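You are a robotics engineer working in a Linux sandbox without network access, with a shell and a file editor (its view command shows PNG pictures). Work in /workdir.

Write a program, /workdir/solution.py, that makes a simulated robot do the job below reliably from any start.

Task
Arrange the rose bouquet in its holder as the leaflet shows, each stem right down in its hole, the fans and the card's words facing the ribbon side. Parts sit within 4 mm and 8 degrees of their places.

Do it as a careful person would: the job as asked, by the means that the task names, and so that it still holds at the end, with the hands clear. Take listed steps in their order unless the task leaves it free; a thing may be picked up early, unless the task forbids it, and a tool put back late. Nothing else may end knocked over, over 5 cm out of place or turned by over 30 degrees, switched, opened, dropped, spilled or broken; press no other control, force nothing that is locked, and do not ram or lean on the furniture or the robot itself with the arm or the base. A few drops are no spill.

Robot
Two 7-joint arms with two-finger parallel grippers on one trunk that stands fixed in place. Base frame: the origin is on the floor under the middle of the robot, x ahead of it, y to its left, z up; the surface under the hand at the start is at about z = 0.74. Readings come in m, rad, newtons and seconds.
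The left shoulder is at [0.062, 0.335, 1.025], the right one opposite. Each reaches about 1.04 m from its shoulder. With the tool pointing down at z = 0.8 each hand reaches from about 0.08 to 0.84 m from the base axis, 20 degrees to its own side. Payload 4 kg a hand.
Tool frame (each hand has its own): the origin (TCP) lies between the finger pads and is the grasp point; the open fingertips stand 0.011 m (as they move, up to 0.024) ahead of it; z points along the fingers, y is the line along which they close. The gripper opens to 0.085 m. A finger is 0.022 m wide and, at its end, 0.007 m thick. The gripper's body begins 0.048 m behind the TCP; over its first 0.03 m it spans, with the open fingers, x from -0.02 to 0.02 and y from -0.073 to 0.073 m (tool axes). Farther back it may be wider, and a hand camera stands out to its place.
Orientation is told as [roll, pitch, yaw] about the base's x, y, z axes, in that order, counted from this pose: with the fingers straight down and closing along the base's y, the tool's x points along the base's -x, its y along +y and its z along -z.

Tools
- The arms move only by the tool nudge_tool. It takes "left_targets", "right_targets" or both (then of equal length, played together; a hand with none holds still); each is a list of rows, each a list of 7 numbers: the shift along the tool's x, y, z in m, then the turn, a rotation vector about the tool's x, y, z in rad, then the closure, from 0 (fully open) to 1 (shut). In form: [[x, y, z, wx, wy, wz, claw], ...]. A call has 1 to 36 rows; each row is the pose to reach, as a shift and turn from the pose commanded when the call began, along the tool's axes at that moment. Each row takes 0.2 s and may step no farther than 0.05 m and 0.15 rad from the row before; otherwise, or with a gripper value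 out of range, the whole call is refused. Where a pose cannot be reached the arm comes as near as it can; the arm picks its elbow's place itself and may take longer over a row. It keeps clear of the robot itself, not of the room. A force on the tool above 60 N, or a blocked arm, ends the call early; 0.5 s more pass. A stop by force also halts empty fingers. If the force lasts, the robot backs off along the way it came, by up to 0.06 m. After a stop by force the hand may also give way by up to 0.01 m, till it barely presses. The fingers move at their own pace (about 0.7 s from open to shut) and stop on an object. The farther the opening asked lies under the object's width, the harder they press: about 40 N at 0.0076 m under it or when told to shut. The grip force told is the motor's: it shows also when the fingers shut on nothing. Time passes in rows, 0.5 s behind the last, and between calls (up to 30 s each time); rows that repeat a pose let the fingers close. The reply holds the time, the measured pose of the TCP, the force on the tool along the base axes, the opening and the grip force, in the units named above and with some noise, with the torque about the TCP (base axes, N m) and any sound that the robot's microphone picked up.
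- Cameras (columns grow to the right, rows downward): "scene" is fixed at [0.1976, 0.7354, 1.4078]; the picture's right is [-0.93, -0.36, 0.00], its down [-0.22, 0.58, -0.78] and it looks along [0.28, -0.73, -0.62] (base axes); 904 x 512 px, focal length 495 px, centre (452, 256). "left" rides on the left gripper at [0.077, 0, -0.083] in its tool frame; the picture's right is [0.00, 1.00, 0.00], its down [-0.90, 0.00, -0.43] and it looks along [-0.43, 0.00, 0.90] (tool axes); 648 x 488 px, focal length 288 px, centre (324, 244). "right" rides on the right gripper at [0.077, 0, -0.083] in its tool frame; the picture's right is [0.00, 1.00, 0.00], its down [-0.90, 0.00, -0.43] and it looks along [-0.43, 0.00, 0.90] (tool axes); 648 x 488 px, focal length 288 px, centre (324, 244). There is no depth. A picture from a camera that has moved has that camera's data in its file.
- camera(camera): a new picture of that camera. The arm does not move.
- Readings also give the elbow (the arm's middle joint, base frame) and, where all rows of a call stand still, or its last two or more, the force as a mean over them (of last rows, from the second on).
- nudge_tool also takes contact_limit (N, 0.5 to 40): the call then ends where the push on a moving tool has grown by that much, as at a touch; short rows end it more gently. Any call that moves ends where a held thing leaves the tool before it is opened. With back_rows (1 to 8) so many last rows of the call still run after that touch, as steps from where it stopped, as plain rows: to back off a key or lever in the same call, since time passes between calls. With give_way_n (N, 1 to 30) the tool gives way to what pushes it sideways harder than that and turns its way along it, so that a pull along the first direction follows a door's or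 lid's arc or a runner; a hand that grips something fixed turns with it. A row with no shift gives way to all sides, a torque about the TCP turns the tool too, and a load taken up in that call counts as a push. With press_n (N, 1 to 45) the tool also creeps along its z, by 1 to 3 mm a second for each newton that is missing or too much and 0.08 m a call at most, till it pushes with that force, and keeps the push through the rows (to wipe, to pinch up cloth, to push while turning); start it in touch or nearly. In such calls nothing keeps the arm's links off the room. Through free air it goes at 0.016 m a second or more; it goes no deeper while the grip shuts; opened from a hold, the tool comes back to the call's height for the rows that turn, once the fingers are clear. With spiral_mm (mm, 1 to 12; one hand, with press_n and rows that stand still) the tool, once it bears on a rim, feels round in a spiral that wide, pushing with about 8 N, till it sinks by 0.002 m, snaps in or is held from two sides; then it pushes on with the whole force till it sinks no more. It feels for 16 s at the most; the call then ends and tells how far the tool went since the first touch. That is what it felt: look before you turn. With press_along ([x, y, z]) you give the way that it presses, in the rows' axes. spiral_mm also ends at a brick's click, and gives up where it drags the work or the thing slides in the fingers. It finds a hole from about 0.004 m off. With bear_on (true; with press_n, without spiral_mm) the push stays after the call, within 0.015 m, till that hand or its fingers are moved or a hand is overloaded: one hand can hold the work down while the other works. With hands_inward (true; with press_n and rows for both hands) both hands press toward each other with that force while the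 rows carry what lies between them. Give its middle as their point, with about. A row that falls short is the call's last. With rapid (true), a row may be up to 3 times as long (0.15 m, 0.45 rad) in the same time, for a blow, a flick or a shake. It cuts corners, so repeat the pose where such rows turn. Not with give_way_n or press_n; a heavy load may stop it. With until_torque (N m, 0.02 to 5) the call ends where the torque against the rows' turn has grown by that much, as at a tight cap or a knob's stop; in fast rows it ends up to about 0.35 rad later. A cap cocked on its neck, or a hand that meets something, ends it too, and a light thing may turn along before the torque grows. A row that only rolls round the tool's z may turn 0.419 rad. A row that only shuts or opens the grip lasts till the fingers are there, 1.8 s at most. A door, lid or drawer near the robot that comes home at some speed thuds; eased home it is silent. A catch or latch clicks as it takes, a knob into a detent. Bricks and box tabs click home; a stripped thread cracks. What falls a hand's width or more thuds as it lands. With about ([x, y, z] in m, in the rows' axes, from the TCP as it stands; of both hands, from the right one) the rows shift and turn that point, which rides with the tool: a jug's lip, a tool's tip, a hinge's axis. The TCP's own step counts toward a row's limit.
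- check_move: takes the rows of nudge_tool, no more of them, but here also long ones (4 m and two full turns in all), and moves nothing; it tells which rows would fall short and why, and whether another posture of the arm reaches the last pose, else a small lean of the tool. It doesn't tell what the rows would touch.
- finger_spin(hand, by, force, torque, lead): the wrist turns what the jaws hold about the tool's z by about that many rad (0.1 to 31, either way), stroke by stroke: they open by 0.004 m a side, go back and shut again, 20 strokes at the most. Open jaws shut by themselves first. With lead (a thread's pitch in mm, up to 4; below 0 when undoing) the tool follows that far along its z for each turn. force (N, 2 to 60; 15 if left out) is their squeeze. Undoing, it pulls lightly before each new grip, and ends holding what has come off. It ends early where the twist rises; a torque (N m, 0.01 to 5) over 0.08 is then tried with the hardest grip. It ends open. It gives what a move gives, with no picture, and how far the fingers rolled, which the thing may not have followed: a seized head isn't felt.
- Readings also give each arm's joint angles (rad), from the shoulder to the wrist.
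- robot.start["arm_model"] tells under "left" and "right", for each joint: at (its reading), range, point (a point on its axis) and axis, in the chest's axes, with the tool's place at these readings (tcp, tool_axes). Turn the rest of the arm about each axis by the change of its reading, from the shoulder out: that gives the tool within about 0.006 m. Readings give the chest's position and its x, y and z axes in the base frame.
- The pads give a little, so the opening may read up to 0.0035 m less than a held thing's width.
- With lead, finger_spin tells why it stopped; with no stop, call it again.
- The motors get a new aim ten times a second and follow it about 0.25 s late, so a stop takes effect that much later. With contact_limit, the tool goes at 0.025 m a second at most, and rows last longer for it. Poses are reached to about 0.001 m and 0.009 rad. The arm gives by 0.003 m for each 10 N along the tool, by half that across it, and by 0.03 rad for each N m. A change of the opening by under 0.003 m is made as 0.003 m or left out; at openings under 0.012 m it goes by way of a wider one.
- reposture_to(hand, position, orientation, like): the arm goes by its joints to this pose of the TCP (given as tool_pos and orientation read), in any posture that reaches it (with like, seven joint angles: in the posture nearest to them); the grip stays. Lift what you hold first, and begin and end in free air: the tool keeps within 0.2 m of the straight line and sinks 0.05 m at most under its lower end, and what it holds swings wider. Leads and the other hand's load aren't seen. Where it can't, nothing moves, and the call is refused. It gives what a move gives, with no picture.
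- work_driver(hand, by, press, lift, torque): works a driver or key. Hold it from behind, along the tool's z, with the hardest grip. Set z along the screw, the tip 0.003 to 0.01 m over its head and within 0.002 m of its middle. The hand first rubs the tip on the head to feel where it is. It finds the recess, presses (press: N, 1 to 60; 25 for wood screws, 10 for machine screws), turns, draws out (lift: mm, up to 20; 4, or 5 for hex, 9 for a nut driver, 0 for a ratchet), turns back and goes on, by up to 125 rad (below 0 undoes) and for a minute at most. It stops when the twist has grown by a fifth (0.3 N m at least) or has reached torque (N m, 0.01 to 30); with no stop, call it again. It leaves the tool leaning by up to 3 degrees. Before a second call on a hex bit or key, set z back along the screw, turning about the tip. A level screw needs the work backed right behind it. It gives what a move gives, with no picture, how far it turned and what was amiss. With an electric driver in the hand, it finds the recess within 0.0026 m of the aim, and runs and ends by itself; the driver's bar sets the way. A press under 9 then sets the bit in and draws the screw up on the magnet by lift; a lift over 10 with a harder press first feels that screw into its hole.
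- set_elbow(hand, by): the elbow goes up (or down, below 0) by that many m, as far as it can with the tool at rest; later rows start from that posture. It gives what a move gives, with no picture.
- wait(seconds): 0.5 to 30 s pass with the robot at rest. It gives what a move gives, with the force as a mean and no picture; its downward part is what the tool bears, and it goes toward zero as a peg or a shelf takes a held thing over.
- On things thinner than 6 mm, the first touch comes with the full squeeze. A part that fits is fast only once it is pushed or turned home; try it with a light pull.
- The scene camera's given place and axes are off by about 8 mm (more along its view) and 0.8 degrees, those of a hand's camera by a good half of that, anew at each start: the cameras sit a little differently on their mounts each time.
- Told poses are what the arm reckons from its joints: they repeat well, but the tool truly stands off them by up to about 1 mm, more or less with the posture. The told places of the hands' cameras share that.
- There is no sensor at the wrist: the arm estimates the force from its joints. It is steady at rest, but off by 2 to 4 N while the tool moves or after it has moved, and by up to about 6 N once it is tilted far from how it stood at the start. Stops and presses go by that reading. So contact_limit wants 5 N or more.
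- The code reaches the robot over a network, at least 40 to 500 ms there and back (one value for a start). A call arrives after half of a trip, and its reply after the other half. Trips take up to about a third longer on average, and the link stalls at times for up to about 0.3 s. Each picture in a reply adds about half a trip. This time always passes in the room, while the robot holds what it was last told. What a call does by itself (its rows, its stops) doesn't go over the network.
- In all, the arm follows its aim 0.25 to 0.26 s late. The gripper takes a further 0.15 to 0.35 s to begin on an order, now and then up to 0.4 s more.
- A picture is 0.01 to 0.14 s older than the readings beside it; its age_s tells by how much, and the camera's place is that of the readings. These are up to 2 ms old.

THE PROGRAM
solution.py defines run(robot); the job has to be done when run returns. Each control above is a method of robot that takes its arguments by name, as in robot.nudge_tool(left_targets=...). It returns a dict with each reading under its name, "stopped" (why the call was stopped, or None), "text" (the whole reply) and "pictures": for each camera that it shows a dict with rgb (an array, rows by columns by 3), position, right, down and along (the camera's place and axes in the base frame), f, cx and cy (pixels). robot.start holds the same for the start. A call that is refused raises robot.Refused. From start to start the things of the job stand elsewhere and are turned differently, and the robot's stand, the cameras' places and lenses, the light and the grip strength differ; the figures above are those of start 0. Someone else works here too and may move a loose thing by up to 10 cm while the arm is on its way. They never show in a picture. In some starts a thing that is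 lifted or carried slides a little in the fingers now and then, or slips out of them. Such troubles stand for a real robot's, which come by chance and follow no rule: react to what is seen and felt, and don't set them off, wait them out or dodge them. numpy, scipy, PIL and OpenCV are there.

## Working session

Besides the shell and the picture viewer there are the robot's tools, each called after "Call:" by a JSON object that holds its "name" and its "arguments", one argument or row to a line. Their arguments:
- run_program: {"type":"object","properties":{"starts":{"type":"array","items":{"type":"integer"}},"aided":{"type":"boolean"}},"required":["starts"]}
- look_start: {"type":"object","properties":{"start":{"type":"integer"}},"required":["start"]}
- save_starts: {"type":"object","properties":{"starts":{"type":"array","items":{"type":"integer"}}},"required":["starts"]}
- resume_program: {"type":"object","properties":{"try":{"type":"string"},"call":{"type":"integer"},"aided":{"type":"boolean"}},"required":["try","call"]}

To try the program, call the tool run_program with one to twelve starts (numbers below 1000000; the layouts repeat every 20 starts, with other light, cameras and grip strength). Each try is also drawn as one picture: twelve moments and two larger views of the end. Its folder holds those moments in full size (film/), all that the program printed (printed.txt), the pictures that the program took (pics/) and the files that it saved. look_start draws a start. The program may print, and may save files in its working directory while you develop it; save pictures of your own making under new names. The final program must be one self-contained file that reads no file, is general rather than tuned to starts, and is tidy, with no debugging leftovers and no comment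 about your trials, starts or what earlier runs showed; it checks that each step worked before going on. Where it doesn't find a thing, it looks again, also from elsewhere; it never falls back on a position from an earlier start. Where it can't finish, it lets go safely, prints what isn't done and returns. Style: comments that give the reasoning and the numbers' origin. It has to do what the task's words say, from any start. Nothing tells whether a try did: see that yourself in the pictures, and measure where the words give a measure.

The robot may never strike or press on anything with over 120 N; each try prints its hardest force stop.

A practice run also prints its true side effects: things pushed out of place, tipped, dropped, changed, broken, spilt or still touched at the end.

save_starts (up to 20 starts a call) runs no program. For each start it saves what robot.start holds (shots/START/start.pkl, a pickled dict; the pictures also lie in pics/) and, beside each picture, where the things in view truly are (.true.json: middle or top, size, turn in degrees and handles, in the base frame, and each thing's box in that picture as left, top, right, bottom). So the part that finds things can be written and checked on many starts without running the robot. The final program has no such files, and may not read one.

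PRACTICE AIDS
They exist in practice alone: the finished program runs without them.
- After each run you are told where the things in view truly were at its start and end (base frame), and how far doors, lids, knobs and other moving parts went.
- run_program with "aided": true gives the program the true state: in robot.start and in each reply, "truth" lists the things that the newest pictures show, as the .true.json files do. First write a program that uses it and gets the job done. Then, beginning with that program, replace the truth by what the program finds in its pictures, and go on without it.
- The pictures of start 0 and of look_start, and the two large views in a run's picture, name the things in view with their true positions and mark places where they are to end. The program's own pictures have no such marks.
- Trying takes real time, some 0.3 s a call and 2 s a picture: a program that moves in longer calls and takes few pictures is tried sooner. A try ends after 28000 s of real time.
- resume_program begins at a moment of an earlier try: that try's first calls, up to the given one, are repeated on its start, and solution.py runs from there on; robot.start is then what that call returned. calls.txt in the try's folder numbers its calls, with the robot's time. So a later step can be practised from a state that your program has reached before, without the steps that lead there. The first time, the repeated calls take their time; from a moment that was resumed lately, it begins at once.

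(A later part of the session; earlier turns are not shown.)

```bash
cd /workdir; sed -n 300,547p src/e_survey.py; cat exp/debug.py; cat crop.py rp.py
```

```text
        spots = (spots[:, None] * [1, 1, 0] + lattice([-0.01, 0.01], [-0.01, 0.01], TABLE)).reshape(-1, 3)
        return self.find_level(HOLDER, spots, np.arange(0, 360, 6) * DEG, 4)

    def find_card(self, holes):
        """The card, standing in one of these holes. It may lean by the play in its hole."""
        leans = [0 * Z] + [0.045 * heading(azimuth) for azimuth in np.arange(6) * np.pi / 3]
        axes = (turn(leans)[:, None] @ turn(np.outer(np.arange(-180, 0, 10) * DEG, Z))).reshape(-1, 3, 3)
        places = pose(holes[:, None], axes)
        ratings = np.array([self.rate(CARD.marks, 2, row) for row in places])
        return self.best_of([replace(self.refine(CARD, places[n, np.argmax(ratings[n])], 0, [0.02, 0.02, 0.08], about=0 * Z), standing=True)
                             for n in np.argsort(ratings.max(1))[-4:]])

    def find_fan(self):
        """A fan that stands. Both its sides look alike; the one toward the robot is taken as its front."""
        spots = self.peaks("crimson", BOARD + 0.16, 3, 0.009, 300)
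        found = self.find_level(FAN, spots - 0.16 * Z, np.arange(-180, 0, 10) * DEG, 2.5, 16)
        return found and replace(self.refine(FAN, found.place, [0.002, 0.002, 0], 0.03), standing=True)

    def find_fallen(self, kind):
        """The card or a fan, lying on the table or across other things: its sheet is as level as its stick allows."""
        spots = self.peaks(kind.marks[0].colour, np.arange(0.743, 0.86, 0.009), 3, 0.015, 14)
        axes = np.array([frame(way, np.cross(Z, way)) for way in sphere(700) if abs(way[2]) < 0.8])
        coarse, fits = [replace(mark, points=mark.points[::2]) for mark in kind.marks], []
        for spot in spots:
            places = pose(spot - axes @ kind.middle, axes)
            ratings = self.rate(coarse, 3, places) - 20 * (places[:, 2, 3] < TABLE - 0.012)
            fits.append(self.refine(kind, places[np.argmax(ratings)], 0.008, 0.08))
        found = self.best_of(fits)
        return found and self.refine(kind, self.refine(kind, found.place, 0.004, 0.06).place, 0.001, 0.02)

    def find_heads(self, kind, count, holes):
        """Rose heads of a colour. Each one is taken out of the evidence before the next is sought."""
        colour = kind.marks[0].colour
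        ball = [Mark(colour, 1, sphere(40) * 0.0165 + kind.middle), Mark(colour, 0.3, sphere(8) * 0.007 + kind.middle)]
        heads = []
        for _ in range(count):
            places = pose(self.peaks(colour, np.arange(0.758, 0.92, 0.009), 5, 0.014, 10) - kind.middle)
            best = places[np.argsort(self.rate(ball, 2, places))[-3:]] if len(places) else []
            head = self.best_of([self.refine(kind, place, 0.004, 0, ball) for place in best], ball)
            if not head or head.score < 0.1:
                break
            heads.append(self.stood(head, holes) or head)
            # Where the light is strong, a pink head looks white.
            self.explain([Solid.rod(0.0195, 0.078, 0.110).at(head.place)], {colour, "white"}, 0)
        return heads

    def find_stems(self, heads, middles):
        """Gives each head its stem. The clearest comes first, so that it can be explained before the next."""
        def guess(head):
            return self.pointing(head, head.kind.marks[1:3], middles[length(middles - head.middle) > 0.001])

        for head in sorted(heads, key=lambda head: -guess(head)[1]):
            yield guess(head)[0]

    def find_sprig(self, holes, heads):
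        fits = []
        for spot in self.peaks("sage", np.arange(0.755, 0.95, 0.009), 3, 0.025, 5):
            fit = self.refit(self.pointing(Thing(EUCALYPTUS, pose(spot - EUCALYPTUS.middle)), EUCALYPTUS.marks, heads)[0])
            fits.append(self.stood(fit, holes) if abs(fit.axis[2]) > 0.95 else fit)       # it can be upright only in a hole
        fits = [fit for fit in fits if fit and fit.score > 0]
        return max(fits, default=None, key=lambda fit: self.rate(EUCALYPTUS.marks, 1, fit.place[None]) * fit.score
                   - (not fit.standing) * self.oddness(EUCALYPTUS, fit.place[None], heads))

    def find_upright_strip(self, kind, holes):
        """A strip by the row of holes in its top."""
        own, best, found = np.array(STRIP_HOLES[kind]), 1.5, None
        for (a, b), (first, second) in itertools.product(itertools.combinations(holes, 2), itertools.combinations(own, 2)):
            if abs(second - first - length(b - a)) < 0.002:
                gaps = length((a + np.outer(own - first, unit(b - a)))[:, None] - holes)
                met = gaps.min(1) < 0.004
                along, middle = np.polyfit(own[met], holes[gaps.argmin(1)[met]], 1)
                place = pose(middle, frame(Z - along * along[2], along))
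                # A part of a longer row has holes where this strip would have none.
                on_it = (np.abs(carry(inverse(place), holes)) < [0.115, 0.005, 0.005]).all(1).sum()
                score = self.agreement(kind.marks, place)
                merit = 2 * met.sum() - on_it + 6 * (score - 0.8)
                if merit > best and middle[2] - kind.size > TABLE - 0.005:
                    best, found = merit, Thing(kind, place, score)
        return found

    def find_toppled_strip(self, kind, known):
        """A strip by its outline: near a known pose or level on any face if that fits, or else leaning on something."""
        centre, half = kind.solids[0].place[:3, 3], kind.solids[0].half
        spots = self.peaks("green", np.arange(0.762, 0.86, 0.012), 7, 0.012, 30)
        if not len(spots):
            return None
        fits, yaws = [], spun(np.arange(0, 180, 8) * DEG)
        coarse = [replace(mark, points=mark.points[::4]) for mark in kind.marks]
        for up, height in zip(np.eye(3), half):
            places = pose(np.array([[*spot[:2], ground + height] for spot in spots for ground in (TABLE, BOARD)]))
            places = (places[:, None] @ yaws @ pose(axes=frame(up).T) @ pose(-centre)).reshape(-1, 4, 4)
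            fits.append(self.refine(kind, places[np.argmax(self.rate(coarse, 3, places))], [0.008, 0.008, 0.002], [0, 0, 0.06], about=centre))
        leaning = (pose(spots[:4])[:, None] @ pose(axes=Rotation.random(800, 0).as_matrix()) @ pose(-centre)).reshape(-1, 4, 4)
        starts = [fit.place for fit in fits] + list(leaning[np.argsort(self.rate(coarse, 3, leaning))[-3:]])
        level = self.best_of(fits)
        free = [self.refine(kind, self.refine(kind, place, 0.008, 0.15, about=centre).place, 0.002, 0.04, about=centre) for place in starts]
        free = self.best_of([fit for fit in free if clearance(fit.solids()[0].skin(0.02)[None], self.firm)[0] > -0.006])
        kept = self.best_of([self.refine(kind, place, 0.001, 0.01, about=centre) for place in known])
        fit = max([(fit.score + odds, fit) for fit, odds in ((kept, 0.05), (level, 0), (free, -0.05)) if fit], key=lambda pair: pair[0])[1]
        # Its top is the face that shows holes; if none does, it is the lowest one.
        rolls = np.arange(0, 2 * np.pi, np.pi / 2 if half[1] == half[2] else np.pi)
        places = fit.place @ pose(centre, turn(np.outer(rolls, X))) @ pose(-centre)
        votes = -1.5 * places[:, 2, 2]
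        for view in self.views:
            holes, dots = view.project(carry(places, np.outer(STRIP_HOLES[kind], X))), dark_dots(view)
            facing = np.einsum("ni,ni->n", unit(view.eye - places[:, :3, 3]), places[:, :3, 2]) > 0.1
            votes += facing * (length(holes[:, :, None] - dots).min(2, initial=99) < 6).sum(1)
        return replace(fit, place=places[np.argmax(votes)])

    def words_in_front(self, card):
        """Above zero if the card's words are on the side that this pose takes for its front, below
        zero if they are on the other. They vary the brightness by a tenth and more; its back is blank."""
        points, vote = carry(card, lattice(np.linspace(-0.018, 0.018, 24), 0, np.linspace(0.129, 0.151, 14))), 0
        for view in self.views:
            facing = unit(points.mean(0) - view.eye) @ card[:3, 1]
            if abs(facing) > 0.25 and view.sees(points.mean(0), []):
                grey = cv2.remap(view.rgb[..., 1], view.project(points[None].astype(np.float32)), None, cv2.INTER_LINEAR)
                vote += facing * np.clip(grey.std() / (grey.mean() + 1) - 0.05, -0.04, 0.04)
        return vote

    def find_held(self, kind, hold, grip):
        """The pose of a held part from its bare stem, in maps of change that are placed in the tool's frame.

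        The arms disagree by up to 3 mm on where the hand is. That shifts the stem to the same side
        in all pictures, whereas its true offset turns with the wrist; so both are found together.
        """
        seen = min(kind.bare - 0.006, 0.08)
        marks = [Mark("change", 1, sleeve(0, 0.005, seen, 6)), Mark("change", -0.6, sleeve(0.006, 0.002, seen - 0.005, 6)),
                 Mark("change", 0.2, sleeve(0, 0.001, 0.006, 1)), Mark("change", -0.2, sleeve(0, -0.006, -0.001, 1))]
        if kind is FAN:
            marks += [Mark("crimson", 0.5, sleeve(0, 0.044, 0.054, 2)), Mark("crimson", -0.5, sleeve(0, 0.032, 0.042, 2))]
        pivot = carry(hold, (grip.place[2, 3] + grip.place[2, 2] * 0.01) * Z)      # it can only have pivoted in the grip
        places = pose(pivot, turn(lattice(np.arange(-12, 13, 1.5), np.arange(-45, 46, 1.5), 0) * DEG)) @ shifted(hold, -pivot)
        middle, fits = self.views[0].middle, []
        aside = unit(np.subtract(*self.views[0].project(np.outer([0, 0.1], Z))))[::-1] * [1, -1]
        for pixels in range(-6, 7):
            for view in self.views:
                view.middle = middle + pixels * aside
            best = places[np.argmax(self.rate(marks[:2], 2, places))]
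            slides = best @ pose(np.outer(np.arange(-0.02, 0.02, 0.002), Z))
            best = slides[np.argmax(self.rate(marks, 1, slides))]
            for shift, twist in ((0.0015, 0.03), (0.0005, 0.01)):
                best = self.refine(kind, best, shift, twist, marks, seen / 2 * Z).place
            # All pictures but one must show the stem end at the same point.
            before, beyond = (self.sample("change", 0.7, carry(best[None], sleeve(0, *span, 1))).mean((1, 2)) > 0
                              for span in ((0.003, 0.009), (-0.009, -0.003)))
            score = self.agreement(marks[:1], best) * ((before & ~beyond).sum() >= len(self.views) - 1)
            # The stem tells nothing of the turn about itself; the pads set that.
            fits.append((self.rate(marks, 1, best[None])[0], Thing(kind, pose(best[:3, 3], frame(best[:3, 2], hold[:3, 0])), score)))
        return max(fits, key=lambda fit: fit[0])[1]

    def holes(self):
        """The places of the dark dots on green that three or more pictures agree on."""
        rays = []
        for view, maps in zip(self.views, self.maps):
            dots = dark_dots(view)
            round_about = cv2.blur(maps["green"], (13, 13))[dots[:, 1].astype(int), dots[:, 0].astype(int)]
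            rays.append(view.rays(dots[round_about > 200]))
        eyes, guesses = np.array([view.eye for view in self.views]), [np.zeros((0, 3))]
        for i, k in itertools.combinations(range(len(eyes)), 2):
            a, b = np.repeat(rays[i], len(rays[k]), 0), np.tile(rays[k], (len(rays[i]), 1))
            normal = np.cross(a, b)
            reach = (np.cross(eyes[k] - eyes[i], b) * normal).sum(1) / np.maximum(length(normal), 0.01) ** 2
            points = eyes[i] + a * reach[:, None]
            meet = (np.abs(unit(normal) @ (eyes[k] - eyes[i])) < 0.003) & (length(normal) > 0.2)
            guesses.append(points[meet & (points[:, 2] > TABLE) & (points[:, 2] < 0.9)])
        guesses, found = np.vstack(guesses), []
        while len(guesses):
            misses = [np.c_[length(np.cross((guesses - eye)[:, None], ways)), np.ones(len(guesses))]
                      for eye, ways in zip(eyes, rays)]
            support = np.maximum(1 - (np.array([miss.min(1) for miss in misses]) / 0.004) ** 2, 0)
            best = np.argmax(support.sum(0))
            if support[:, best].sum() < 2.3:
                break
            seen = [(n, np.argmin(misses[n][best])) for n in np.flatnonzero(support[:, best])]
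            found.append(meeting_point([eyes[n] for n, _ in seen], [rays[n][m] for n, m in seen]))
            for n, m in seen:
                rays[n] = np.delete(rays[n], m, 0)
            guesses = guesses[support.sum(0) >= 2.3]
        return np.reshape(found, (-1, 3))


def held_strip_pitch(view, hold):
    """How far a held strip has pivoted, from the way the two edges of its top run together. None if
    they don't run along the pads: an edge can get lost against another strip."""
    light = np.log(cv2.GaussianBlur(view.rgb, (0, 0), 1).astype(np.float32) + 12)
    ends = view.project(carry(hold, np.outer([-0.092, 0.092], X)))
    rows, edges = np.linspace(*np.clip(ends[:, 1], 0, 420), 130).astype(int), []
    for side in (-1, 1):
        columns = int(view.middle[0]) + side * np.arange(12, 150)
        steps = length(np.gradient(light[rows][:, columns], axis=1))
        first = np.argmax(steps > 0.07, 1)[:, None]
        weights = steps ** 2 * (np.abs(np.arange(len(columns)) - first - 1) <= 3) + 1e-9
        edge = weights @ columns / weights.sum(1)
        misses = np.abs(np.polyval(siegelslopes(edge, rows), rows) - edge)
        on_line = misses <= max(1, np.median(misses))
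        ends = np.polyval(np.polyfit(rows[on_line], edge[on_line], 1), rows[[0, -1]])
        edges.append(view.rays(np.column_stack([ends, rows[[0, -1]]])))
    axis = unit(np.cross(np.cross(*edges[0]), np.cross(*edges[1])))
    if abs(axis[1]) > 0.01:
        return None
    return np.arctan(np.cross(hold[:3, 0], axis)[1] / (hold[:3, 0] @ axis))


def find_held_strip(view, kind, hold):
    """The pose of a held strip from its holes and edges, in a picture of the holding hand that is
    placed in the tool's frame. The strip can only have slid and pivoted between the pads."""
    holes, dots, pitch = np.outer(STRIP_HOLES[kind], X), dark_dots(view, 25), held_strip_pitch(view, hold)
    likely, spread = ([0, 0, 0], [0.01, 0.01, 0.15]) if pitch is None else ([0, 0, pitch], [0.01, 0.01, 0.03])

    def misses(moves):
        """Each hole's distance from the nearest dot in pixels, and how unlikely the move is."""
        places = pose(moves[..., :1] * X + moves[..., 1:2] * Z, turn(moves[..., 2:] * Y)) @ hold
        gaps = length(view.project(carry(places, holes))[..., None, :] - dots).min(-1, initial=8)
        return np.concatenate([gaps, (moves - likely) / spread], -1), places

    moves = lattice(np.arange(-0.02, 0.0201, 0.001), np.arange(-0.016, 0.0121, 0.001), np.arange(-30, 31, 2) * DEG)
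    best = moves[np.argmin(length(misses(moves)[0]))]
    gaps, place = misses(least_squares(lambda move: misses(move)[0], best, x_scale=[0.001, 0.001, 0.02]).x)
    return Thing(kind, place, float((gaps[:len(holes)] < 5).sum() >= 2))


def meeting_point(eyes, rays):
    """The point nearest to all these sight lines."""
    across = np.eye(3) - np.einsum("ni,nj->nij", rays, rays)
    return np.linalg.lstsq(across.sum(0), np.einsum("nij,nj->i", across, eyes), rcond=None)[0]


def dark_dots(view, largest=15):
    """The centres of dark spots that are lighter on all sides and under so many pixels across: holes."""
    grey = view.rgb[..., 1].astype(np.float32) + 4
    core = cv2.GaussianBlur(grey, (0, 0), 1.2)
    ground = cv2.morphologyEx(cv2.GaussianBlur(grey, (0, 0), 0.8), cv2.MORPH_CLOSE,
                              cv2.getStructuringElement(cv2.MORPH_ELLIPSE, (largest, largest)))
    depth = 1 - core / ground
    labels, _ = ndimage.label(depth > 0.5 * np.maximum(cv2.dilate(depth, np.ones((9, 9))), 0.3))
    dots = []
    for number, (rows, columns) in enumerate(ndimage.find_objects(labels), 1):
        inside = min(rows.start, columns.start) > 3 and rows.stop < len(grey) - 3 and columns.stop < grey.shape[1] - 3
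        high, wide = rows.stop - rows.start, columns.stop - columns.start
        if not inside or min(high, wide) < 2 or max(high, wide) > min(largest - 1, 2.5 * min(high, wide)):
            continue
        window = np.s_[rows.start - 2:rows.stop + 2, columns.start - 2:columns.stop + 2]
        peak = depth[window][labels[window] == number].max()
        if peak > 0.25 and np.isin(labels[window], (0, number)).all():
            row, column = ndimage.center_of_mass(np.maximum(depth[window] - 0.3 * peak, 0))
            dots.append([columns.start - 2 + column, rows.start - 2 + row])
    return np.reshape(dots, (-1, 2))
# ---- debugging hooks (never part of the final program)
import os,pickle,time,traceback
np.set_printoptions(precision=4,suppress=True,linewidth=200)
_T=open('trace.txt','w',buffering=1); _S={'pics':0,'truth':[],'calls':0,'t':0,'depth':0}; _L=open('log.pkl','wb')
def _log(*a): print('%4d %6.1f'%(_S['calls'],_S['t']),' '*_S['depth'],*a,file=_T)
def _dump(**k): pickle.dump(k,_L); _L.flush()
def _sl(g): return round(np.arctan2(-g.place[0,2],-g.place[2,2])/DEG)
def _state(sc):
    f=lambda t: t and (t.kind.name,t.place.copy(),t.score,t.standing,t.laid)
    return dict(furn=[f(t) for t in (sc.table,sc.leaflet,sc.rack,sc.holder)],loose=[f(t) for t in sc.loose],slots=[(s.mouth.copy(),f(s.part)) for s in sc.slots],stands=[s.place for s in sc.stands])
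def _err(t,place=None):
    place=t.place if place is None else place
    nm=t.kind.name.split(); key={'holder':'holder','rose':'rose','strip':nm[0],'card':'card','sprig':'euc','fan':'fan'}[nm[-1]]
    c=carry(place,{'holder':0.035}.get(key,-t.kind.size/2 if nm[-1]=='strip' else t.kind.size/2)*Z)
    tr=min([x for x in _S['truth'] if key in x['name']],key=lambda x:length(c-x['centre']),default=None)
    tl=np.arccos(min(1,place[2,2]))/DEG
    return f"{t.kind.name[:5]}@{c.round(3)} t{tl:.0f} s{t.score:.2f}"+(f" err{((c-tr['centre'])*1000).round(1)} tt{tr.get('tilt')}" if tr and length(c-tr['centre'])<0.2 else '')
def _wrap(cls,name,before=None,after=None):
    f=getattr(cls,name)
    def g(*a,**k):
        t0=time.process_time()
        if before: _log('>',name,before(*a,**k)); _S['depth']+=1
        try: r=f(*a,**k)
        except Setback as e: _log('! SETBACK',name,e); raise
        finally: _S['depth']-=bool(before)
        if after: _log('<',name,after(r,*a,**k),'[%.1fs]'%(time.process_time()-t0))
        return r
    setattr(cls,name,g)
class _Robot:
    def __init__(s,r): s._r=r; s.start=r.start; s.Refused=r.Refused
    def __getattr__(s,n):
        f=getattr(s._r,n)
        def g(**k):
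            r=f(**k); _S['calls']+=1; _S['t']=r.get('t',_S['t'])
            if n=='camera':
                _S['pics']+=1; _S['last']=r['pictures'][k['camera']]
                for t in r.get('truth') or []:
                    _S['truth']=[o for o in _S['truth'] if not (o['name']==t['name'] and length(np.subtract(o['centre'],t['centre']))<0.02) and o['n']>_S['pics']-24]+[dict(t,n=_S['pics'])]
            return r
        return g
_call=Arm.call
def _c(self,name,**k):
    w=self.width; r=_call(self,name,**k)
    if r or 'contact_limit' in k or abs(w-self.width)>0.0015 or name!='nudge_tool':
        _log('  ',self.side[0],name[:5],k.get('contact_limit',''),self.tool[:3,3],'F',self.read('wrist_force').round(1),'w%.1f g%.0f'%(self.width*1e3,self.read('grasp_force')),(r or '')[:70].replace('the force on the tool changed by as much as','TOUCH'))
    return r
Arm.call=_c
_snap=Cell.snap
def _s(self,arm):
    v=_snap(self,arm); v.n=_S['pics']; v.call=_S['calls']
    _dump(what='snap',n=v.n,call=v.call,side=arm.side,pic={k:x for k,x in _S['last'].items() if k!='rgb'},parts=[(s.place,s.half,s.is_round) for s in v.robot_parts],mount=arm.mount,cast=arm.cast,truth=_S['truth'],tools={a.side:a.tool for a in (self.left,self.right)},q={a.side:a.angles for a in (self.left,self.right)})
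    return v
Cell.snap=_s
def _b(self,survey,wanted,*a):
    _dump(what='stock',call=_S['calls'],views=[v.n for v in survey.views],state=_state(self),wanted=[self.loose.index(p) for p in wanted]); self._old={p:p.place for p in self.loose}
    return f'pics {[v.call for v in survey.views]}'
_wrap(Scene,'take_stock',_b,lambda r,self,survey,wanted,*a:f'{len(self.loose)} loose'+''.join('\n'+' '*20+('' if p in self._old else 'NEW ')+_err(p) for p in self.loose if p not in self._old or p.place is not self._old[p] or not p.certain))
def _b2(self,survey,base):
    _dump(what='holder',call=_S['calls'],views=[v.n for v in survey.views],state=_state(self)); return f'pics {[v.call for v in survey.views]}'
_wrap(Scene,'follow',None,lambda r,self,survey,base:f'{base.kind.name} moved {r} {survey.agreement(self.looks(base).marks,base.place):.2f} '+_b2(self,survey,base))
_wrap(Scene,'measure_holes',None,lambda r,self,*a:_err(self.holder)+' '+' '.join(f'{self.slots.index(s)}:{((s.mouth-n.mouth)[:2]*1e3).round(1)}' for s,n in zip(self.slots,arrangement()) if s in r))
_wrap(Scene,'still_there',None,lambda r,self,part,view:f'{r} {Survey([view]).rate(part.kind.marks[:1],1,part.place[None])[0]:.2f} {_err(part)}')
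def _b3(self,parts,slots,*a):
    _dump(what='choose',call=_S['calls'],state=_state(self.scene),parts=[self.scene.loose.index(p) for p in parts],failures=list(self.failures)); return len(parts)
_wrap(Planner,'choose',_b3,lambda p,*a:p and f"{p.arm.side} {_err(p.part)} slant {_sl(p.grip)} w{p.grip.width} cost {p.cost:.1f} -> {p.slot.name if p.slot else 'LAY'}")
_wrap(Hands,'pick',lambda self,p:f'{p.part.kind.name} {p.pick.tool[:3,3]}')
def _g(r,self,arm,*a):
    d=arm.grip.place@arm.hold
    return f"tip {(d[:3,3]*1e3).round(1)} tilt {(d[:2,2]/DEG).round(1)} "+_err(arm.load,arm.tool@arm.hold)
_wrap(Hands,'gauge_stem',lambda *a:'',_g); _wrap(Hands,'gauge_strip',None,_g)
def _fh(r,self,kind,hold,grip):
    _dump(what='gauge',call=_S['calls'],views=[v.n for v in self.views],told=[v.told for v in self.views],kind=kind.name,hold=hold,grip=grip.place,found=r.place); return f'{r.score:.2f} pics {[v.call for v in self.views]}'
_wrap(Survey,'find_held',None,_fh)
_wrap(Planner,'seats',None,None)
def _sb(self,arm,slot,v):
    return f"{slot.name} goal {self.scene.goal(slot)[:3,3]}"
_wrap(Hands,'seat',_sb)
_wrap(Hands,'let_go',lambda self,arm,v:f"off {((arm.tool-v.tool)[:3,3]*1e3).round(1)} mm")
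_wrap(Hands,'lay_down',lambda *a:'',lambda r,*a:_err(r))
_route=Arm.route
def _r(self,goal,solids):
    w=_route(self,goal,solids)
    if w is None: _log('NO ROUTE',self.side); _dump(what='route',call=_S['calls'],side=self.side,q=self.angles,goal=goal,solids=[(s.place,s.half,s.is_round) for s in solids],width=self.width,load=self.load and self.load.kind.name,hold=self.hold)
    return w
Arm.route=_r
_wrap(Job,'inspect',lambda self,arm,slot,*a:arm.side)
_wrap(Job,'look_closely',lambda self,arm,p:arm.side+' '+_err(p))
_wrap(Job,'survey_table',lambda *a:'')
_print=print
def print(*a,**k):
    if 'file' in k: return _print(*a,**k)
    _log('PRINT',*a); _S['said']=_S.get('said',0)+1
    if not str(a[0]).startswith('Not done'):
        if _S['said']<=12: _print('%d: %s'%(_S['calls'],str(a[0])[9:90]))
        if _S['said']>_LIMIT: raise KeyboardInterrupt
    elif not _S.get('nd'): _S['nd']=1; _print(*a,'...')
_LIMIT=12
_run=run
def run(robot):
    t0=time.time()
    try: _run(_Robot(robot))
    except KeyboardInterrupt: _print('ABORTED')
    except Exception: traceback.print_exc(file=_T); _print(traceback.format_exc()[-700:])
    _print('real',round(time.time()-t0),'cpu',round(time.process_time()),'pics',_S['pics'])
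from ev import *
def crops(V,p,half=50,s=2,n=5,things=(),extra=None,most=10):
    ims=[]
    for k,v in sorted(enumerate(V),key=lambda kv:length(kv[1].eye-p)):
        if v.sees(np.array(p,float),[]) and len(ims)<most:
            u=np.round(v.project(np.array(p,float))).astype(int)
            im=draw(v,things,s) if extra is None else cv2.resize(extra(k,v),None,fx=s,fy=s)
            im=cv2.copyMakeBorder(im,*[half*s]*4,cv2.BORDER_CONSTANT); im=im[u[1]*s:(u[1]+2*half)*s,u[0]*s:(u[0]+2*half)*s].copy()
            cv2.putText(im,str(k),(2,12),0,0.45,(0,255,255)); ims.append(im)
    return ims+[ims[0]*0]*(-len(ims)%n)
from t7 import *
class Run:
    def __init__(s,name):
        s.name=name; s.k=int(name.split('start')[1]); s.L=stream(f'/workdir/runs/{name}/log.pkl'); s.snaps={l['call']:l for l in s.L if l['what']=='snap'}
        s.byn={l['n']:l for l in s.snaps.values()}
        s.files=[f for f in sorted(glob.glob(f'/workdir/runs/{name}/pics/*.png')) if not f.split('/')[-1].startswith('000')]
        s.files.sort(key=lambda f:int(f.split('/')[-1].split('_')[0]))
        s.c=Cell(FakeRobot(s.k))
        for l in s.snaps.values(): a=getattr(s.c,l['side']); a.mount,a.cast=l['mount'],l['cast']
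    def view(s,l):
        v=View(dict(l['pic'],rgb=cv2.imread(s.files[l['n']-1])[...,::-1].copy()),getattr(s.c,l['side']),[Solid(*p) for p in l['parts']]); v.call=l['call']; v.n=l['n']; v.snap=l; return v
    def views(s,calls): return [s.view(s.snaps[c]) for c in calls]
    def get(s,what,call): return next(l for l in s.L if l['what']==what and l['call']>=call)
    def all(s,what): return [l for l in s.L if l['what']==what]
    def of(s,l): return [s.view(s.byn[n]) for n in l['views']]
    def cell(s,l):
        """the cell in the state of this dump"""
        st=l['state']; sc=s.c.scene=Scene(); f=lambda t: t and Thing(KINDS[t[0]],t[1].copy(),*t[2:])
        sc.table,sc.leaflet,sc.rack,sc.holder=map(f,st['furn']); sc.loose=[f(t) for t in st['loose']]; sc.stands=[Solid(p,FAN_STAND.half) for p in st['stands']]
        for slot,(m,t) in zip(sc.slots,st['slots']): slot.mouth,slot.part=m.copy(),f(t)
        sn=s.snaps[max(c for c in s.snaps if c<=l['call'])]
        for a in (s.c.left,s.c.right): setq(a,sn['q'][a.side])
        s.truth=sn['truth']
        return s.c
def show(ims,n=3,s=1,f='tmp/a.png'):
    ims=[cv2.resize(i,None,fx=s,fy=s,interpolation=cv2.INTER_AREA if s<1 else cv2.INTER_CUBIC) for i in ims]; ims+=[ims[0]*0]*(-len(ims)%n)
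    cv2.imwrite('/workdir/'+f,np.vstack([np.hstack(ims[i:i+n]) for i in range(0,len(ims),n)]))
def desc(t): return f'{t.kind.name[:6]}@{t.middle.round(3)} t{np.arccos(min(1,t.axis[2]))/DEG:.0f} s{t.score:.2f}'
```

```bash
cd /workdir; cat ed.py t4.py par.sh tr.sh; cp -r src tmp/src_ctx8; ls runs | tail -14
```

```text
def sub(f,a,b):
    f='/workdir/'+(f if '/' in f or f.endswith('.py') else 'src/'+[n for n in __import__('os').listdir('/workdir/src') if n[0]==f][0])
    s=open(f).read(); assert s.count(a)==1,(f,s.count(a),a); open(f,'w').write(s.replace(a,b))
def span(f,a,b,new):
    """replace from the start of a up to (not including) b; b=None: to the end"""
    f='/workdir/'+(f if '/' in f or f.endswith('.py') else 'src/'+[n for n in __import__('os').listdir('/workdir/src') if n[0]==f][0])
    s=open(f).read(); assert s.count(a)==1,(f,s.count(a),a); i=s.index(a); k=len(s) if b is None else s.index(b,i+1)
    open(f,'w').write(s[:i]+new+s[k:])
from off import *
KINDS={k.name:k for k in (RED,PINK,WHITE,EUCALYPTUS,CARD,FAN,LOW,MEDIUM,TALL,HOLDER,RACK,LEAFLET,TABLE_TOP)}
def setup(k):
    cell=Cell(FakeRobot(k)); sc=cell.scene
    F=[Thing(KINDS[n],p,s,st) for n,p,s,st in pickle.load(open(f'/workdir/tmp/found{k}.pkl','rb'))]
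    sc.table,sc.leaflet,sc.rack,sc.holder=F[:4]; sc.loose=F[4:]
    sc.stands=[FAN_STAND.at(t.place) for t in sc.loose if t.kind is FAN]
    return cell,sc
def slant(g): return round(np.arctan2(-g.place[0,2],-g.place[2,2])/DEG)
def setq(arm,q):
    T=arm.forward(q)[0][0]; r=arm.readings; s=arm.side
    r[s+'_joint angles']=np.array(q); r[s+'_tool_pos']=T[:3,3]; r[s+'_orientation']=Rotation.from_matrix(T[:3,:3]@TOOL_AT_REST).as_euler('xyz')
def after(arm,v): setq(arm,arm.converge(shifted(v.tool,v.way_out)[None],arm.converge(v.tool[None],v.posture,10)[0],10)[0][0])
def play(cell,sc,routes=True):
    pl=Planner(cell); out=[]; ids={p:i for i,p in enumerate(sc.loose)}
    for a in (cell.left,cell.right): setq(a,cell.resting_posture(a)); a.follow=(lambda w,a=a:setq(a,w[-1]))
    def go(arm,q,what,**k):
        if routes and not cell.reach(arm,q,**k): out.append('!'+what)
        setq(arm,q)
    for it in range(40):
        if not sc.open_slots(): break
        step=sc.open_slots()[0].step; slots=[s for s in sc.open_slots() if s.step==step]
        parts=[p for p in sc.loose if any(s.kind is p.kind for s in slots)]
        plan=pl.choose(parts,slots)
        if plan:
            slot,part,arm=plan.slot,plan.part,plan.arm
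            if plan.cost>2.0 or slot not in sc.slots: out.append(f"{'' if slot in sc.slots else '~' if part in parts else '~~'}{part.kind.name[:2]}{ids[part]}{'' if part.standing or part.kind in STRIPS else '_'}{'s' if plan.grip.width==STEM else ''}{arm.side[0].upper()}{slant(plan.grip)}:{plan.cost:.1f}")
            arm.readings[arm.side+'_gripper_width']=plan.grip.opening
            go(arm,plan.pick.posture,'pick'); sc.loose.remove(part); arm.load,arm.grip,arm.hold=part,plan.grip,inverse(plan.grip.place); after(arm,plan.pick)
            arm.readings[arm.side+'_gripper_width']=plan.grip.width
            if slot:
                if slot.depth and routes:
                    try:
                        tools,q,lk=pl.station(arm,cell.other(arm),0); go(arm,q,'st'); go(cell.other(arm),lk,'watch',make_way=False)
                    except Setback: out.append('!station')
                v=pl.seat(arm,slot); new=Thing(part.kind,v.tool@arm.hold,1,True)
            else: v,new=pl.bed(arm,part.middle)
            go(arm,v.posture,'seat' if slot else 'bed'); after(arm,v); arm.load=None
            if slot in sc.slots: slot.part=new
            else: new.laid=part.laid+1; ids[new]=ids[part]; sc.loose.append(new)
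        else:
            slot=slots[0]; part=next((p for p in parts if p.kind is slot.kind),None)
            if part is None: out.append('MISS')
            else:
                gs=[g for g in part.kind.grips if g.final]
                out.append(f"**{part.kind.name[:2]}{ids[part]}"+str([(len(pl.picks(a,part,gs)),len(pl.picks(a,part,part.kind.grips)),len(pl.seats(a,slot,gs,[inverse(g.place) for g in gs]))) for a in (cell.left,cell.right)]).replace(' ',''))
                sc.loose.remove(part)
            slot.part=Thing(slot.kind,sc.goal(slot),1,True)
    return out
if __name__=='__main__':
  for k in map(int,sys.argv[1:]):
    t0=time.process_time(); print(k,' '.join(play(*setup(k))),round(time.process_time()-t0),flush=True)
#!/bin/bash
# par.sh script args... : two processes, sorted output
s=$1; shift; a=(); b=(); i=0
for x in "$@"; do if ((i++%2)); then b+=($x); else a+=($x); fi; done
python3 $s "${a[@]}" > tmp/p1.txt 2>&1 & sleep 2; python3 $s "${b[@]}" > tmp/p2.txt 2>&1; wait; cat tmp/p1.txt tmp/p2.txt | sort -s -k1,1
#!/bin/bash
# tr.sh RUN from to : trace lines between two call numbers
awk -v a=$2 -v b=$3 '{ if ($1 ~ /^[0-9]+$/) c=$1; if (c>=a && c<=b) print }' runs/$1/trace.txt | sed 's/   */ /g' | grep -v repos | sed "s/stopped in row/STOP/; s/(.* hand): the force on the tool changed.*//" | cut -c1-${4:-170}
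020_start64
020_start71
021_start100
021_start101
021_start102
021_start103
021_start104
021_start105
022_start106
022_start107
022_start108
022_start109
022_start120
022_start122
```

```bash
cd /workdir; cat runs/022_start107/printed.txt | head -20; grep -n "choose\|SETBACK" runs/022_start107/trace.txt | grep -v "> choose" | sed 's/   */ /g' | cut -c1-190 | tail -50
```

```text
290: no clear way for the right arm
505: the stem of the pink rose is not to be seen in the hand
724: no clear way for the right arm
742: the white rose is no longer where it was seen
787: no clear way for the right arm
803: no clear way for the right arm
876: no clear way for the right arm
877: no clear way for the right arm
1115: the fingers shut to 37 mm on the eucalyptus sprig
1224: the fingers shut to 0 mm on the eucalyptus sprig
1254: the fingers shut to 0 mm on the eucalyptus sprig
2025: no part for the eucalyptus sprig in hole 1 of the back row is to be seen
ABORTED
real 2093 cpu 464 pics 498
1019:1601 2928.2 < choose right eucal@[ 0.638 -0.66 0.754] t93 s0.91 err[ 0.2 1.3 -1. ] tt92 slant -90 w0.029 cost 15.6 -> LAY [4.5s]
1025:1613 2950.3 < choose right eucal@[ 0.638 -0.66 0.754] t93 s0.92 err[ 0.3 1.3 -1.1] tt92 slant -90 w0.029 cost 15.6 -> LAY [4.1s]
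1039:1629 2985.3 < choose right eucal@[ 0.642 -0.66 0.757] t92 s1.00 err[4.4 0.7 1.6] tt92 slant -30 w0.029 cost 1.5 -> eucalyptus sprig in hole 5 of the back row [1.3s]
1045:1641 3000.8 < choose right eucal@[ 0.625 -0.658 0.753] t93 s0.92 err[ 0.2 0.2 -1.5] tt92 slant -90 w0.0047 cost 17.9 -> LAY [0.6s]
1047:1641 3000.8 < choose right eucal@[ 0.625 -0.658 0.753] t93 s0.92 err[ 0.2 0.2 -1.5] tt92 slant -90 w0.0047 cost 17.9 -> LAY [3.9s]
1061:1659 3041.7 < choose right eucal@[ 0.642 -0.66 0.757] t92 s1.00 err[17.4 -2.3 1.6] tt92 slant -30 w0.029 cost 1.5 -> eucalyptus sprig in hole 5 of the back row [1.3s]
1067:1671 3056.9 < choose right eucal@[ 0.646 -0.662 0.754] t93 s0.92 err[ 0.3 0.1 -1.4] tt92 slant -90 w0.029 cost 20.5 -> LAY [0.6s]
1069:1671 3056.9 < choose right eucal@[ 0.452 -0.653 0.754] t93 s0.91 err[ 1.1 0.7 -1.1] tt92 slant 90 w0.029 cost 18.4 -> LAY [4.1s]
1075:1683 3074.9 < choose right eucal@[ 0.451 -0.654 0.754] t92 s0.92 err[ 0.2 -0.2 -1.1] tt92 slant -90 w0.029 cost 18.0 -> LAY [1.4s]
1089:1699 3108.7 < choose right eucal@[ 0.462 -0.631 0.757] t92 s1.00 err[11.3 23.1 1.6] tt92 slant -50 w0.029 cost 1.9 -> eucalyptus sprig in hole 5 of the back row [1.4s]
1095:1711 3124.0 < choose right eucal@[ 0.451 -0.628 0.754] t93 s0.92 err[ 0.1 0.5 -1.2] tt92 slant -90 w0.029 cost 21.9 -> LAY [3.3s]
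1097:1711 3124.0 < choose right eucal@[ 0.646 -0.662 0.754] t93 s0.92 err[ 0.3 0.1 -1.4] tt92 slant -90 w0.029 cost 20.5 -> LAY [3.9s]
1103:1723 3146.5 < choose right eucal@[ 0.646 -0.662 0.754] t93 s0.92 err[ 0.3 0.4 -1. ] tt92 slant -90 w0.029 cost 20.5 -> LAY [3.7s]
1117:1739 3180.9 < choose right eucal@[ 0.582 -0.661 0.757] t92 s1.00 err[-42.6 -2.5 1.6] tt92 slant -60 w0.029 cost 2.0 -> eucalyptus sprig in hole 5 of the back row [1.4s]
1123:1753 3200.5 < choose right eucal@[ 0.58 -0.661 0.754] t93 s0.92 err[ 0.6 0.4 -1.3] tt92 slant -90 w0.029 cost 22.7 -> LAY [0.6s]
1125:1753 3200.5 < choose right eucal@[ 0.451 -0.628 0.754] t93 s0.92 err[ 0.1 0.5 -1.2] tt92 slant -90 w0.029 cost 21.9 -> LAY [3.9s]
1131:1765 3219.1 < choose right eucal@[ 0.451 -0.628 0.754] t93 s0.92 err[ 0.3 0.6 -1.2] tt92 slant -90 w0.0047 cost 22.2 -> LAY [4.0s]
1145:1781 3254.7 < choose right eucal@[ 0.432 -0.601 0.757] t92 s1.00 err[-18.8 28. 1.6] tt92 slant -40 w0.029 cost 1.8 -> eucalyptus sprig in hole 5 of the back row [1.3s]
1152:1794 3275.2 < choose right eucal@[ 0.433 -0.601 0.754] t93 s0.91 err[ 1.1 0.4 -0.9] tt92 slant 90 w0.029 cost 24.6 -> LAY [3.5s]
1154:1794 3275.2 < choose right eucal@[ 0.58 -0.661 0.754] t93 s0.92 err[ 0.6 0.4 -1.3] tt92 slant -90 w0.029 cost 22.7 -> LAY [4.2s]
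1160:1808 3298.6 < choose right eucal@[ 0.58 -0.66 0.754] t93 s0.92 err[ 0.7 0.7 -1. ] tt92 slant -90 w0.029 cost 22.6 -> LAY [4.0s]
1174:1824 3333.9 < choose right eucal@[ 0.582 -0.661 0.757] t92 s1.00 err[3.4 0.5 1.6] tt92 slant -60 w0.029 cost 2.0 -> eucalyptus sprig in hole 5 of the back row [1.3s]
1182:1840 3357.6 < choose right eucal@[ 0.524 -0.671 0.754] t94 s0.92 err[ 0.5 -0.7 -1.1] tt92 slant -90 w0.029 cost 25.2 -> LAY [0.6s]
1184:1840 3357.6 < choose right eucal@[ 0.433 -0.601 0.754] t93 s0.91 err[ 1.1 0.4 -0.9] tt92 slant -90 w0.029 cost 22.6 -> LAY [1.6s]
1192:1853 3377.9 < choose right eucal@[ 0.433 -0.6 0.754] t93 s0.91 err[ 1.1 0.7 -1.1] tt92 slant -90 w0.029 cost 22.6 -> LAY [1.4s]
1206:1869 3413.4 < choose right eucal@[ 0.372 -0.631 0.757] t92 s1.00 err[-59.6 -30.2 1.6] tt92 slant 60 w0.029 cost 2.0 -> eucalyptus sprig in hole 5 of the back row [1.3s]
1214:1883 3436.2 < choose right eucal@[ 0.376 -0.64 0.755] t92 s0.92 err[ 0.9 -0.5 -0.3] tt92 slant -90 w0.029 cost 25.2 -> LAY [0.7s]
1216:1883 3436.2 < choose right eucal@[ 0.525 -0.67 0.754] t93 s0.88 err[ 1.4 0.4 -0.8] tt92 slant -90 w0.029 cost 25.1 -> LAY [1.6s]
1222:1895 3452.7 < choose right eucal@[ 0.376 -0.64 0.755] t92 s0.92 err[ 0.9 -0.5 -0.3] tt92 slant -90 w0.029 cost 25.2 -> LAY [1.3s]
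1236:1911 3485.5 < choose right eucal@[ 0.372 -0.631 0.757] t92 s1.00 err[-2.6 7.8 1.6] tt92 slant 60 w0.029 cost 2.0 -> eucalyptus sprig in hole 5 of the back row [1.3s]
1244:1925 3508.1 < choose right eucal@[ 0.379 -0.642 0.755] t92 s0.91 err[ 0.7 -1.2 -0.3] tt92 slant 60 w0.029 cost 2.9 -> eucalyptus sprig in hole 5 of the back row [1.2s]
1264:1961 3580.5 < choose right eucal@[ 0.525 -0.669 0.754] t94 s0.91 err[ 1.4 1.1 -1.2] tt92 slant 90 w0.0047 cost 25.4 -> LAY [0.8s]
1271:1976 3601.0 < choose right eucal@[ 0.525 -0.669 0.754] t93 s0.91 err[ 1.3 1.1 -0.8] tt92 slant -90 w0.029 cost 25.2 -> LAY [0.7s]
1285:1992 3632.5 < choose right eucal@[ 0.492 -0.601 0.757] t92 s1.00 err[-31.8 69.2 1.6] tt92 slant -60 w0.029 cost 2.1 -> eucalyptus sprig in hole 1 of the back row [0.7s]
1298:2025 3675.7 < choose None [0.0s]
1300:2025 3675.7 < choose None [0.0s]
1315:2088 3741.2 < choose right eucal@[ 0.539 -0.301 0.766] t91 s0.97 err[ 0.1 -2. 2.6] tt92 slant 115 w0.0047 cost 28.7 -> LAY [0.7s]
1324:2101 3765.2 < choose right eucal@[ 0.539 -0.3 0.764] t92 s0.93 err[ 0.4 -0.5 0.7] tt92 slant -90 w0.0047 cost 28.7 -> LAY [0.6s]
1339:2122 3807.6 < choose right eucal@[ 0.462 -0.631 0.757] t92 s1.00 slant -40 w0.029 cost 1.8 -> eucalyptus sprig in hole 1 of the back row [0.6s]
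1350:2147 3842.9 < choose right eucal@[ 0.456 -0.628 0.754] t93 s0.91 err[ 0.9 0.6 -0.9] tt92 slant -90 w0.029 cost 30.1 -> LAY [0.6s]
1352:2147 3842.9 < choose right eucal@[ 0.456 -0.628 0.754] t93 s0.91 err[ 0.9 0.6 -0.9] tt92 slant -90 w0.029 cost 30.1 -> LAY [0.7s]
1366:2165 3879.7 < choose right eucal@[ 0.462 -0.631 0.757] t92 s1.00 err[ 7.3 -1.9 1.6] tt92 slant -40 w0.029 cost 1.8 -> eucalyptus sprig in hole 1 of the back row [0.7s]
1372:2177 3894.2 < choose right eucal@[ 0.465 -0.632 0.755] t92 s0.91 err[ 0.8 1.5 -0.3] tt92 slant -40 w0.029 cost 2.6 -> eucalyptus sprig in hole 1 of the back row [0.6s]
1392:2217 3971.9 < choose right card@[ 0.552 -0.392 0.75 ] t90 s0.79 err[ 0.5 -1.9 -1.4] tt90 slant 0 w0.0047 cost 3.6 -> card in the rack [7.9s]
1401:2240 4008.5 < choose right card@[ 0.552 -0.392 0.749] t89 s0.90 err[ 0.4 -1.7 -2.1] tt90 slant 0 w0.0047 cost 4.2 -> card in the rack [7.3s]
1418:2270 4067.7 < choose right card@[ 0.437 -0.411 0.828] t0 s1.00 err[ -0.3 -2.2 -92. ] tt2 slant 0 w0.002 cost 0.1 -> card in hole 3 of the back row [0.3s]
1429:2291 4097.6 < choose right card@[ 0.437 -0.409 0.828] t2 s0.68 err[-0.4 0.3 -0. ] tt3 slant 0 w0.002 cost 0.1 -> card in hole 3 of the back row [0.3s]
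1449:2333 4176.8 < choose left fan@[0.553 0.245 0.843] t1 s0.94 slant 0 w0.004 cost 0.4 -> fan in socket 2 [0.3s]
1461:2355 4209.3 < choose left fan@[0.552 0.243 0.843] t1 s0.88 slant 0 w0.004 cost 0.4 -> fan in socket 2 [0.3s]
1470:2379 4249.4 ! SETBACK gauge_stem the stem of the fan is not to be seen in the hand
```

```bash
cd /workdir; cat runs/022_start106/printed.txt | head -20; grep -n "choose\|SETBACK" runs/022_start106/trace.txt | grep -v "> choose" | sed 's/   */ /g' | cut -c1-190 | tail -32
```

```text
271: the stem of the pink rose is not to be seen in the hand
283: the stem of the pink rose is not to be seen in the hand
349: the stem of the white rose is not to be seen in the hand
362: the stem of the white rose is not to be seen in the hand
470: the stem of the pink rose is not to be seen in the hand
540: the stem of the red rose is not to be seen in the hand
620: the red rose in hole 4 of the middle row did not go down
642: the red rose in hole 4 of the middle row can't be set in as it is held
744: the stem of the white rose is not to be seen in the hand
987: the stem of the red rose is not to be seen in the hand
1038: the fingers met something on their way to the eucalyptus sprig
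1127: no part for the eucalyptus sprig in hole 1 of the back row can be gripped
ABORTED
real 1097 cpu 163 pics 277
229: 425 786.8 < choose right pink @[ 0.422 -0.701 0.755] t80 s1.00 slant 30 w0.041 cost 2.7 -> pink rose in hole 1 of the front row [0.8s]
240: 448 825.1 < choose right pink @[ 0.42 -0.699 0.756] t82 s0.91 err[ 0.7 -0.8 1.4] tt83 slant 30 w0.041 cost 2.1 -> pink rose in hole 1 of the front row [0.7s]
249: 470 869.7 ! SETBACK gauge_stem the stem of the pink rose is not to be seen in the hand
264: 496 923.4 < choose right red r@[ 0.555 -0.458 0.802] t1 s0.85 err[ 1.5 0.5 -0. ] tt2 slant 0 w0.041 cost 0.4 -> red rose in hole 1 of the middle row [2.9s]
279: 516 959.3 < choose right red r@[ 0.556 -0.459 0.802] t2 s0.89 err[ 2.3 0.1 -0. ] tt2 slant 0 w0.041 cost 0.4 -> red rose in hole 1 of the middle row [2.8s]
288: 540 1006.8 ! SETBACK gauge_stem the stem of the red rose is not to be seen in the hand
304: 569 1062.2 < choose right red r@[ 0.556 -0.381 0.802] t2 s0.88 err[ 2. 0.3 -0. ] tt3 slant 0 w0.041 cost 0.4 -> red rose in hole 4 of the middle row [2.4s]
315: 587 1090.7 < choose right red r@[ 0.556 -0.381 0.802] t2 s0.88 err[ 2. 0.2 -0. ] tt3 slant 0 w0.041 cost 0.4 -> red rose in hole 4 of the middle row [2.1s]
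330: 620 1162.7 ! SETBACK seat the red rose in hole 4 of the middle row did not go down
346: 651 1220.9 < choose right red r@[ 0.421 -0.703 0.755] t80 s1.00 slant -30 w0.041 cost 1.2 -> red rose in hole 4 of the middle row [4.0s]
353: 663 1239.0 < choose right red r@[ 0.398 -0.709 0.759] t86 s0.92 err[2.5 0.4 1.3] tt87 slant -40 w0.041 cost 1.4 -> red rose in hole 4 of the middle row [1.4s]
374: 700 1321.9 < choose right white@[ 0.374 -0.502 0.757] t86 s0.90 err[ 4.9 -1.9 -0.9] tt88 slant 40 w0.041 cost 2.3 -> white rose in hole 2 of the middle row [1.5s]
387: 722 1358.0 < choose right white@[ 0.372 -0.502 0.758] t86 s0.92 err[ 3.2 -1.6 0.5] tt88 slant 40 w0.041 cost 1.7 -> white rose in hole 2 of the middle row [1.6s]
396: 744 1404.9 ! SETBACK gauge_stem the stem of the white rose is not to be seen in the hand
411: 772 1461.3 < choose right white@[ 0.426 -0.302 0.767] t89 s0.86 err[ 3.8 -1. -0.5] tt89 slant -120 w0.0047 cost 4.2 -> LAY [0.9s]
420: 785 1482.6 < choose right white@[ 0.425 -0.301 0.77 ] t86 s0.90 err[ 3.3 -0.5 3.3] tt89 slant 77 w0.0047 cost 3.5 -> LAY [0.7s]
434: 801 1519.5 < choose right white@[ 0.422 -0.671 0.755] t80 s1.00 err[ 53.1 -171.4 -3.4] tt88 slant 30 w0.041 cost 1.8 -> white rose in hole 3 of the middle row [0.8s]
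443: 822 1551.9 < choose right white@[ 0.423 -0.672 0.757] t81 s0.92 err[ 0. -1. 1.8] tt83 slant 30 w0.041 cost 1.8 -> white rose in hole 3 of the middle row [0.8s]
463: 862 1637.6 < choose right red r@[ 0.494 -0.483 0.771] t100 s0.91 err[ 1.6 -0.6 1.1] tt100 slant 60 w0.041 cost 1.6 -> red rose in hole 2 of the back row [2.8s]
475: 885 1677.4 < choose right red r@[ 0.494 -0.483 0.77 ] t101 s0.89 err[ 2.4 -1.1 0.5] tt100 slant 60 w0.041 cost 1.6 -> red rose in hole 2 of the back row [2.2s]
499: 931 1774.1 < choose right red r@[ 0.536 -0.258 0.764] t82 s0.89 err[ 2. -0.4 1. ] tt83 slant -77 w0.0047 cost 3.2 -> LAY [2.3s]
508: 944 1795.9 < choose right red r@[ 0.536 -0.258 0.765] t81 s0.92 err[ 2.2 -0.4 1.9] tt83 slant 50 w0.041 cost 3.4 -> red rose in hole 4 of the back row [1.1s]
518: 965 1827.0 < choose right red r@[ 0.536 -0.259 0.764] t81 s0.92 err[ 1.8 -0.5 1.4] tt83 slant 40 w0.041 cost 3.2 -> red rose in hole 4 of the back row [1.2s]
527: 987 1869.1 ! SETBACK gauge_stem the stem of the red rose is not to be seen in the hand
542:1017 1935.7 < choose right eucal@[ 0.693 -0.429 0.754] t94 s0.92 err[ 6.9 -4.5 -0.7] tt92 slant 90 w0.029 cost 2.6 -> LAY [1.5s]
550:1030 1956.8 < choose right eucal@[ 0.71 -0.413 0.753] t95 s0.56 err[ 2.5 -0.6 -2.1] tt92 slant 90 w0.0047 cost 2.9 -> LAY [1.2s]
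555:1038 1972.0 ! SETBACK pick the fingers met something on their way to the eucalyptus sprig
563:1050 1988.0 < choose right eucal@[ 0.71 -0.413 0.756] t93 s0.85 err[ 2. -1.2 1.1] tt92 slant 90 w0.029 cost 2.7 -> LAY [1.0s]
577:1068 2028.5 < choose right eucal@[ 0.511 -0.612 0.757] t92 s1.00 slant -60 w0.029 cost 2.0 -> eucalyptus sprig in hole 5 of the back row [1.3s]
586:1089 2060.9 < choose right eucal@[ 0.513 -0.61 0.757] t93 s0.92 err[ 1.9 -1.3 1.6] tt92 slant -60 w0.029 cost 2.3 -> eucalyptus sprig in hole 5 of the back row [1.1s]
606:1127 2144.7 < choose None [1.0s]
621:1190 2220.5 < choose None [1.3s]
```

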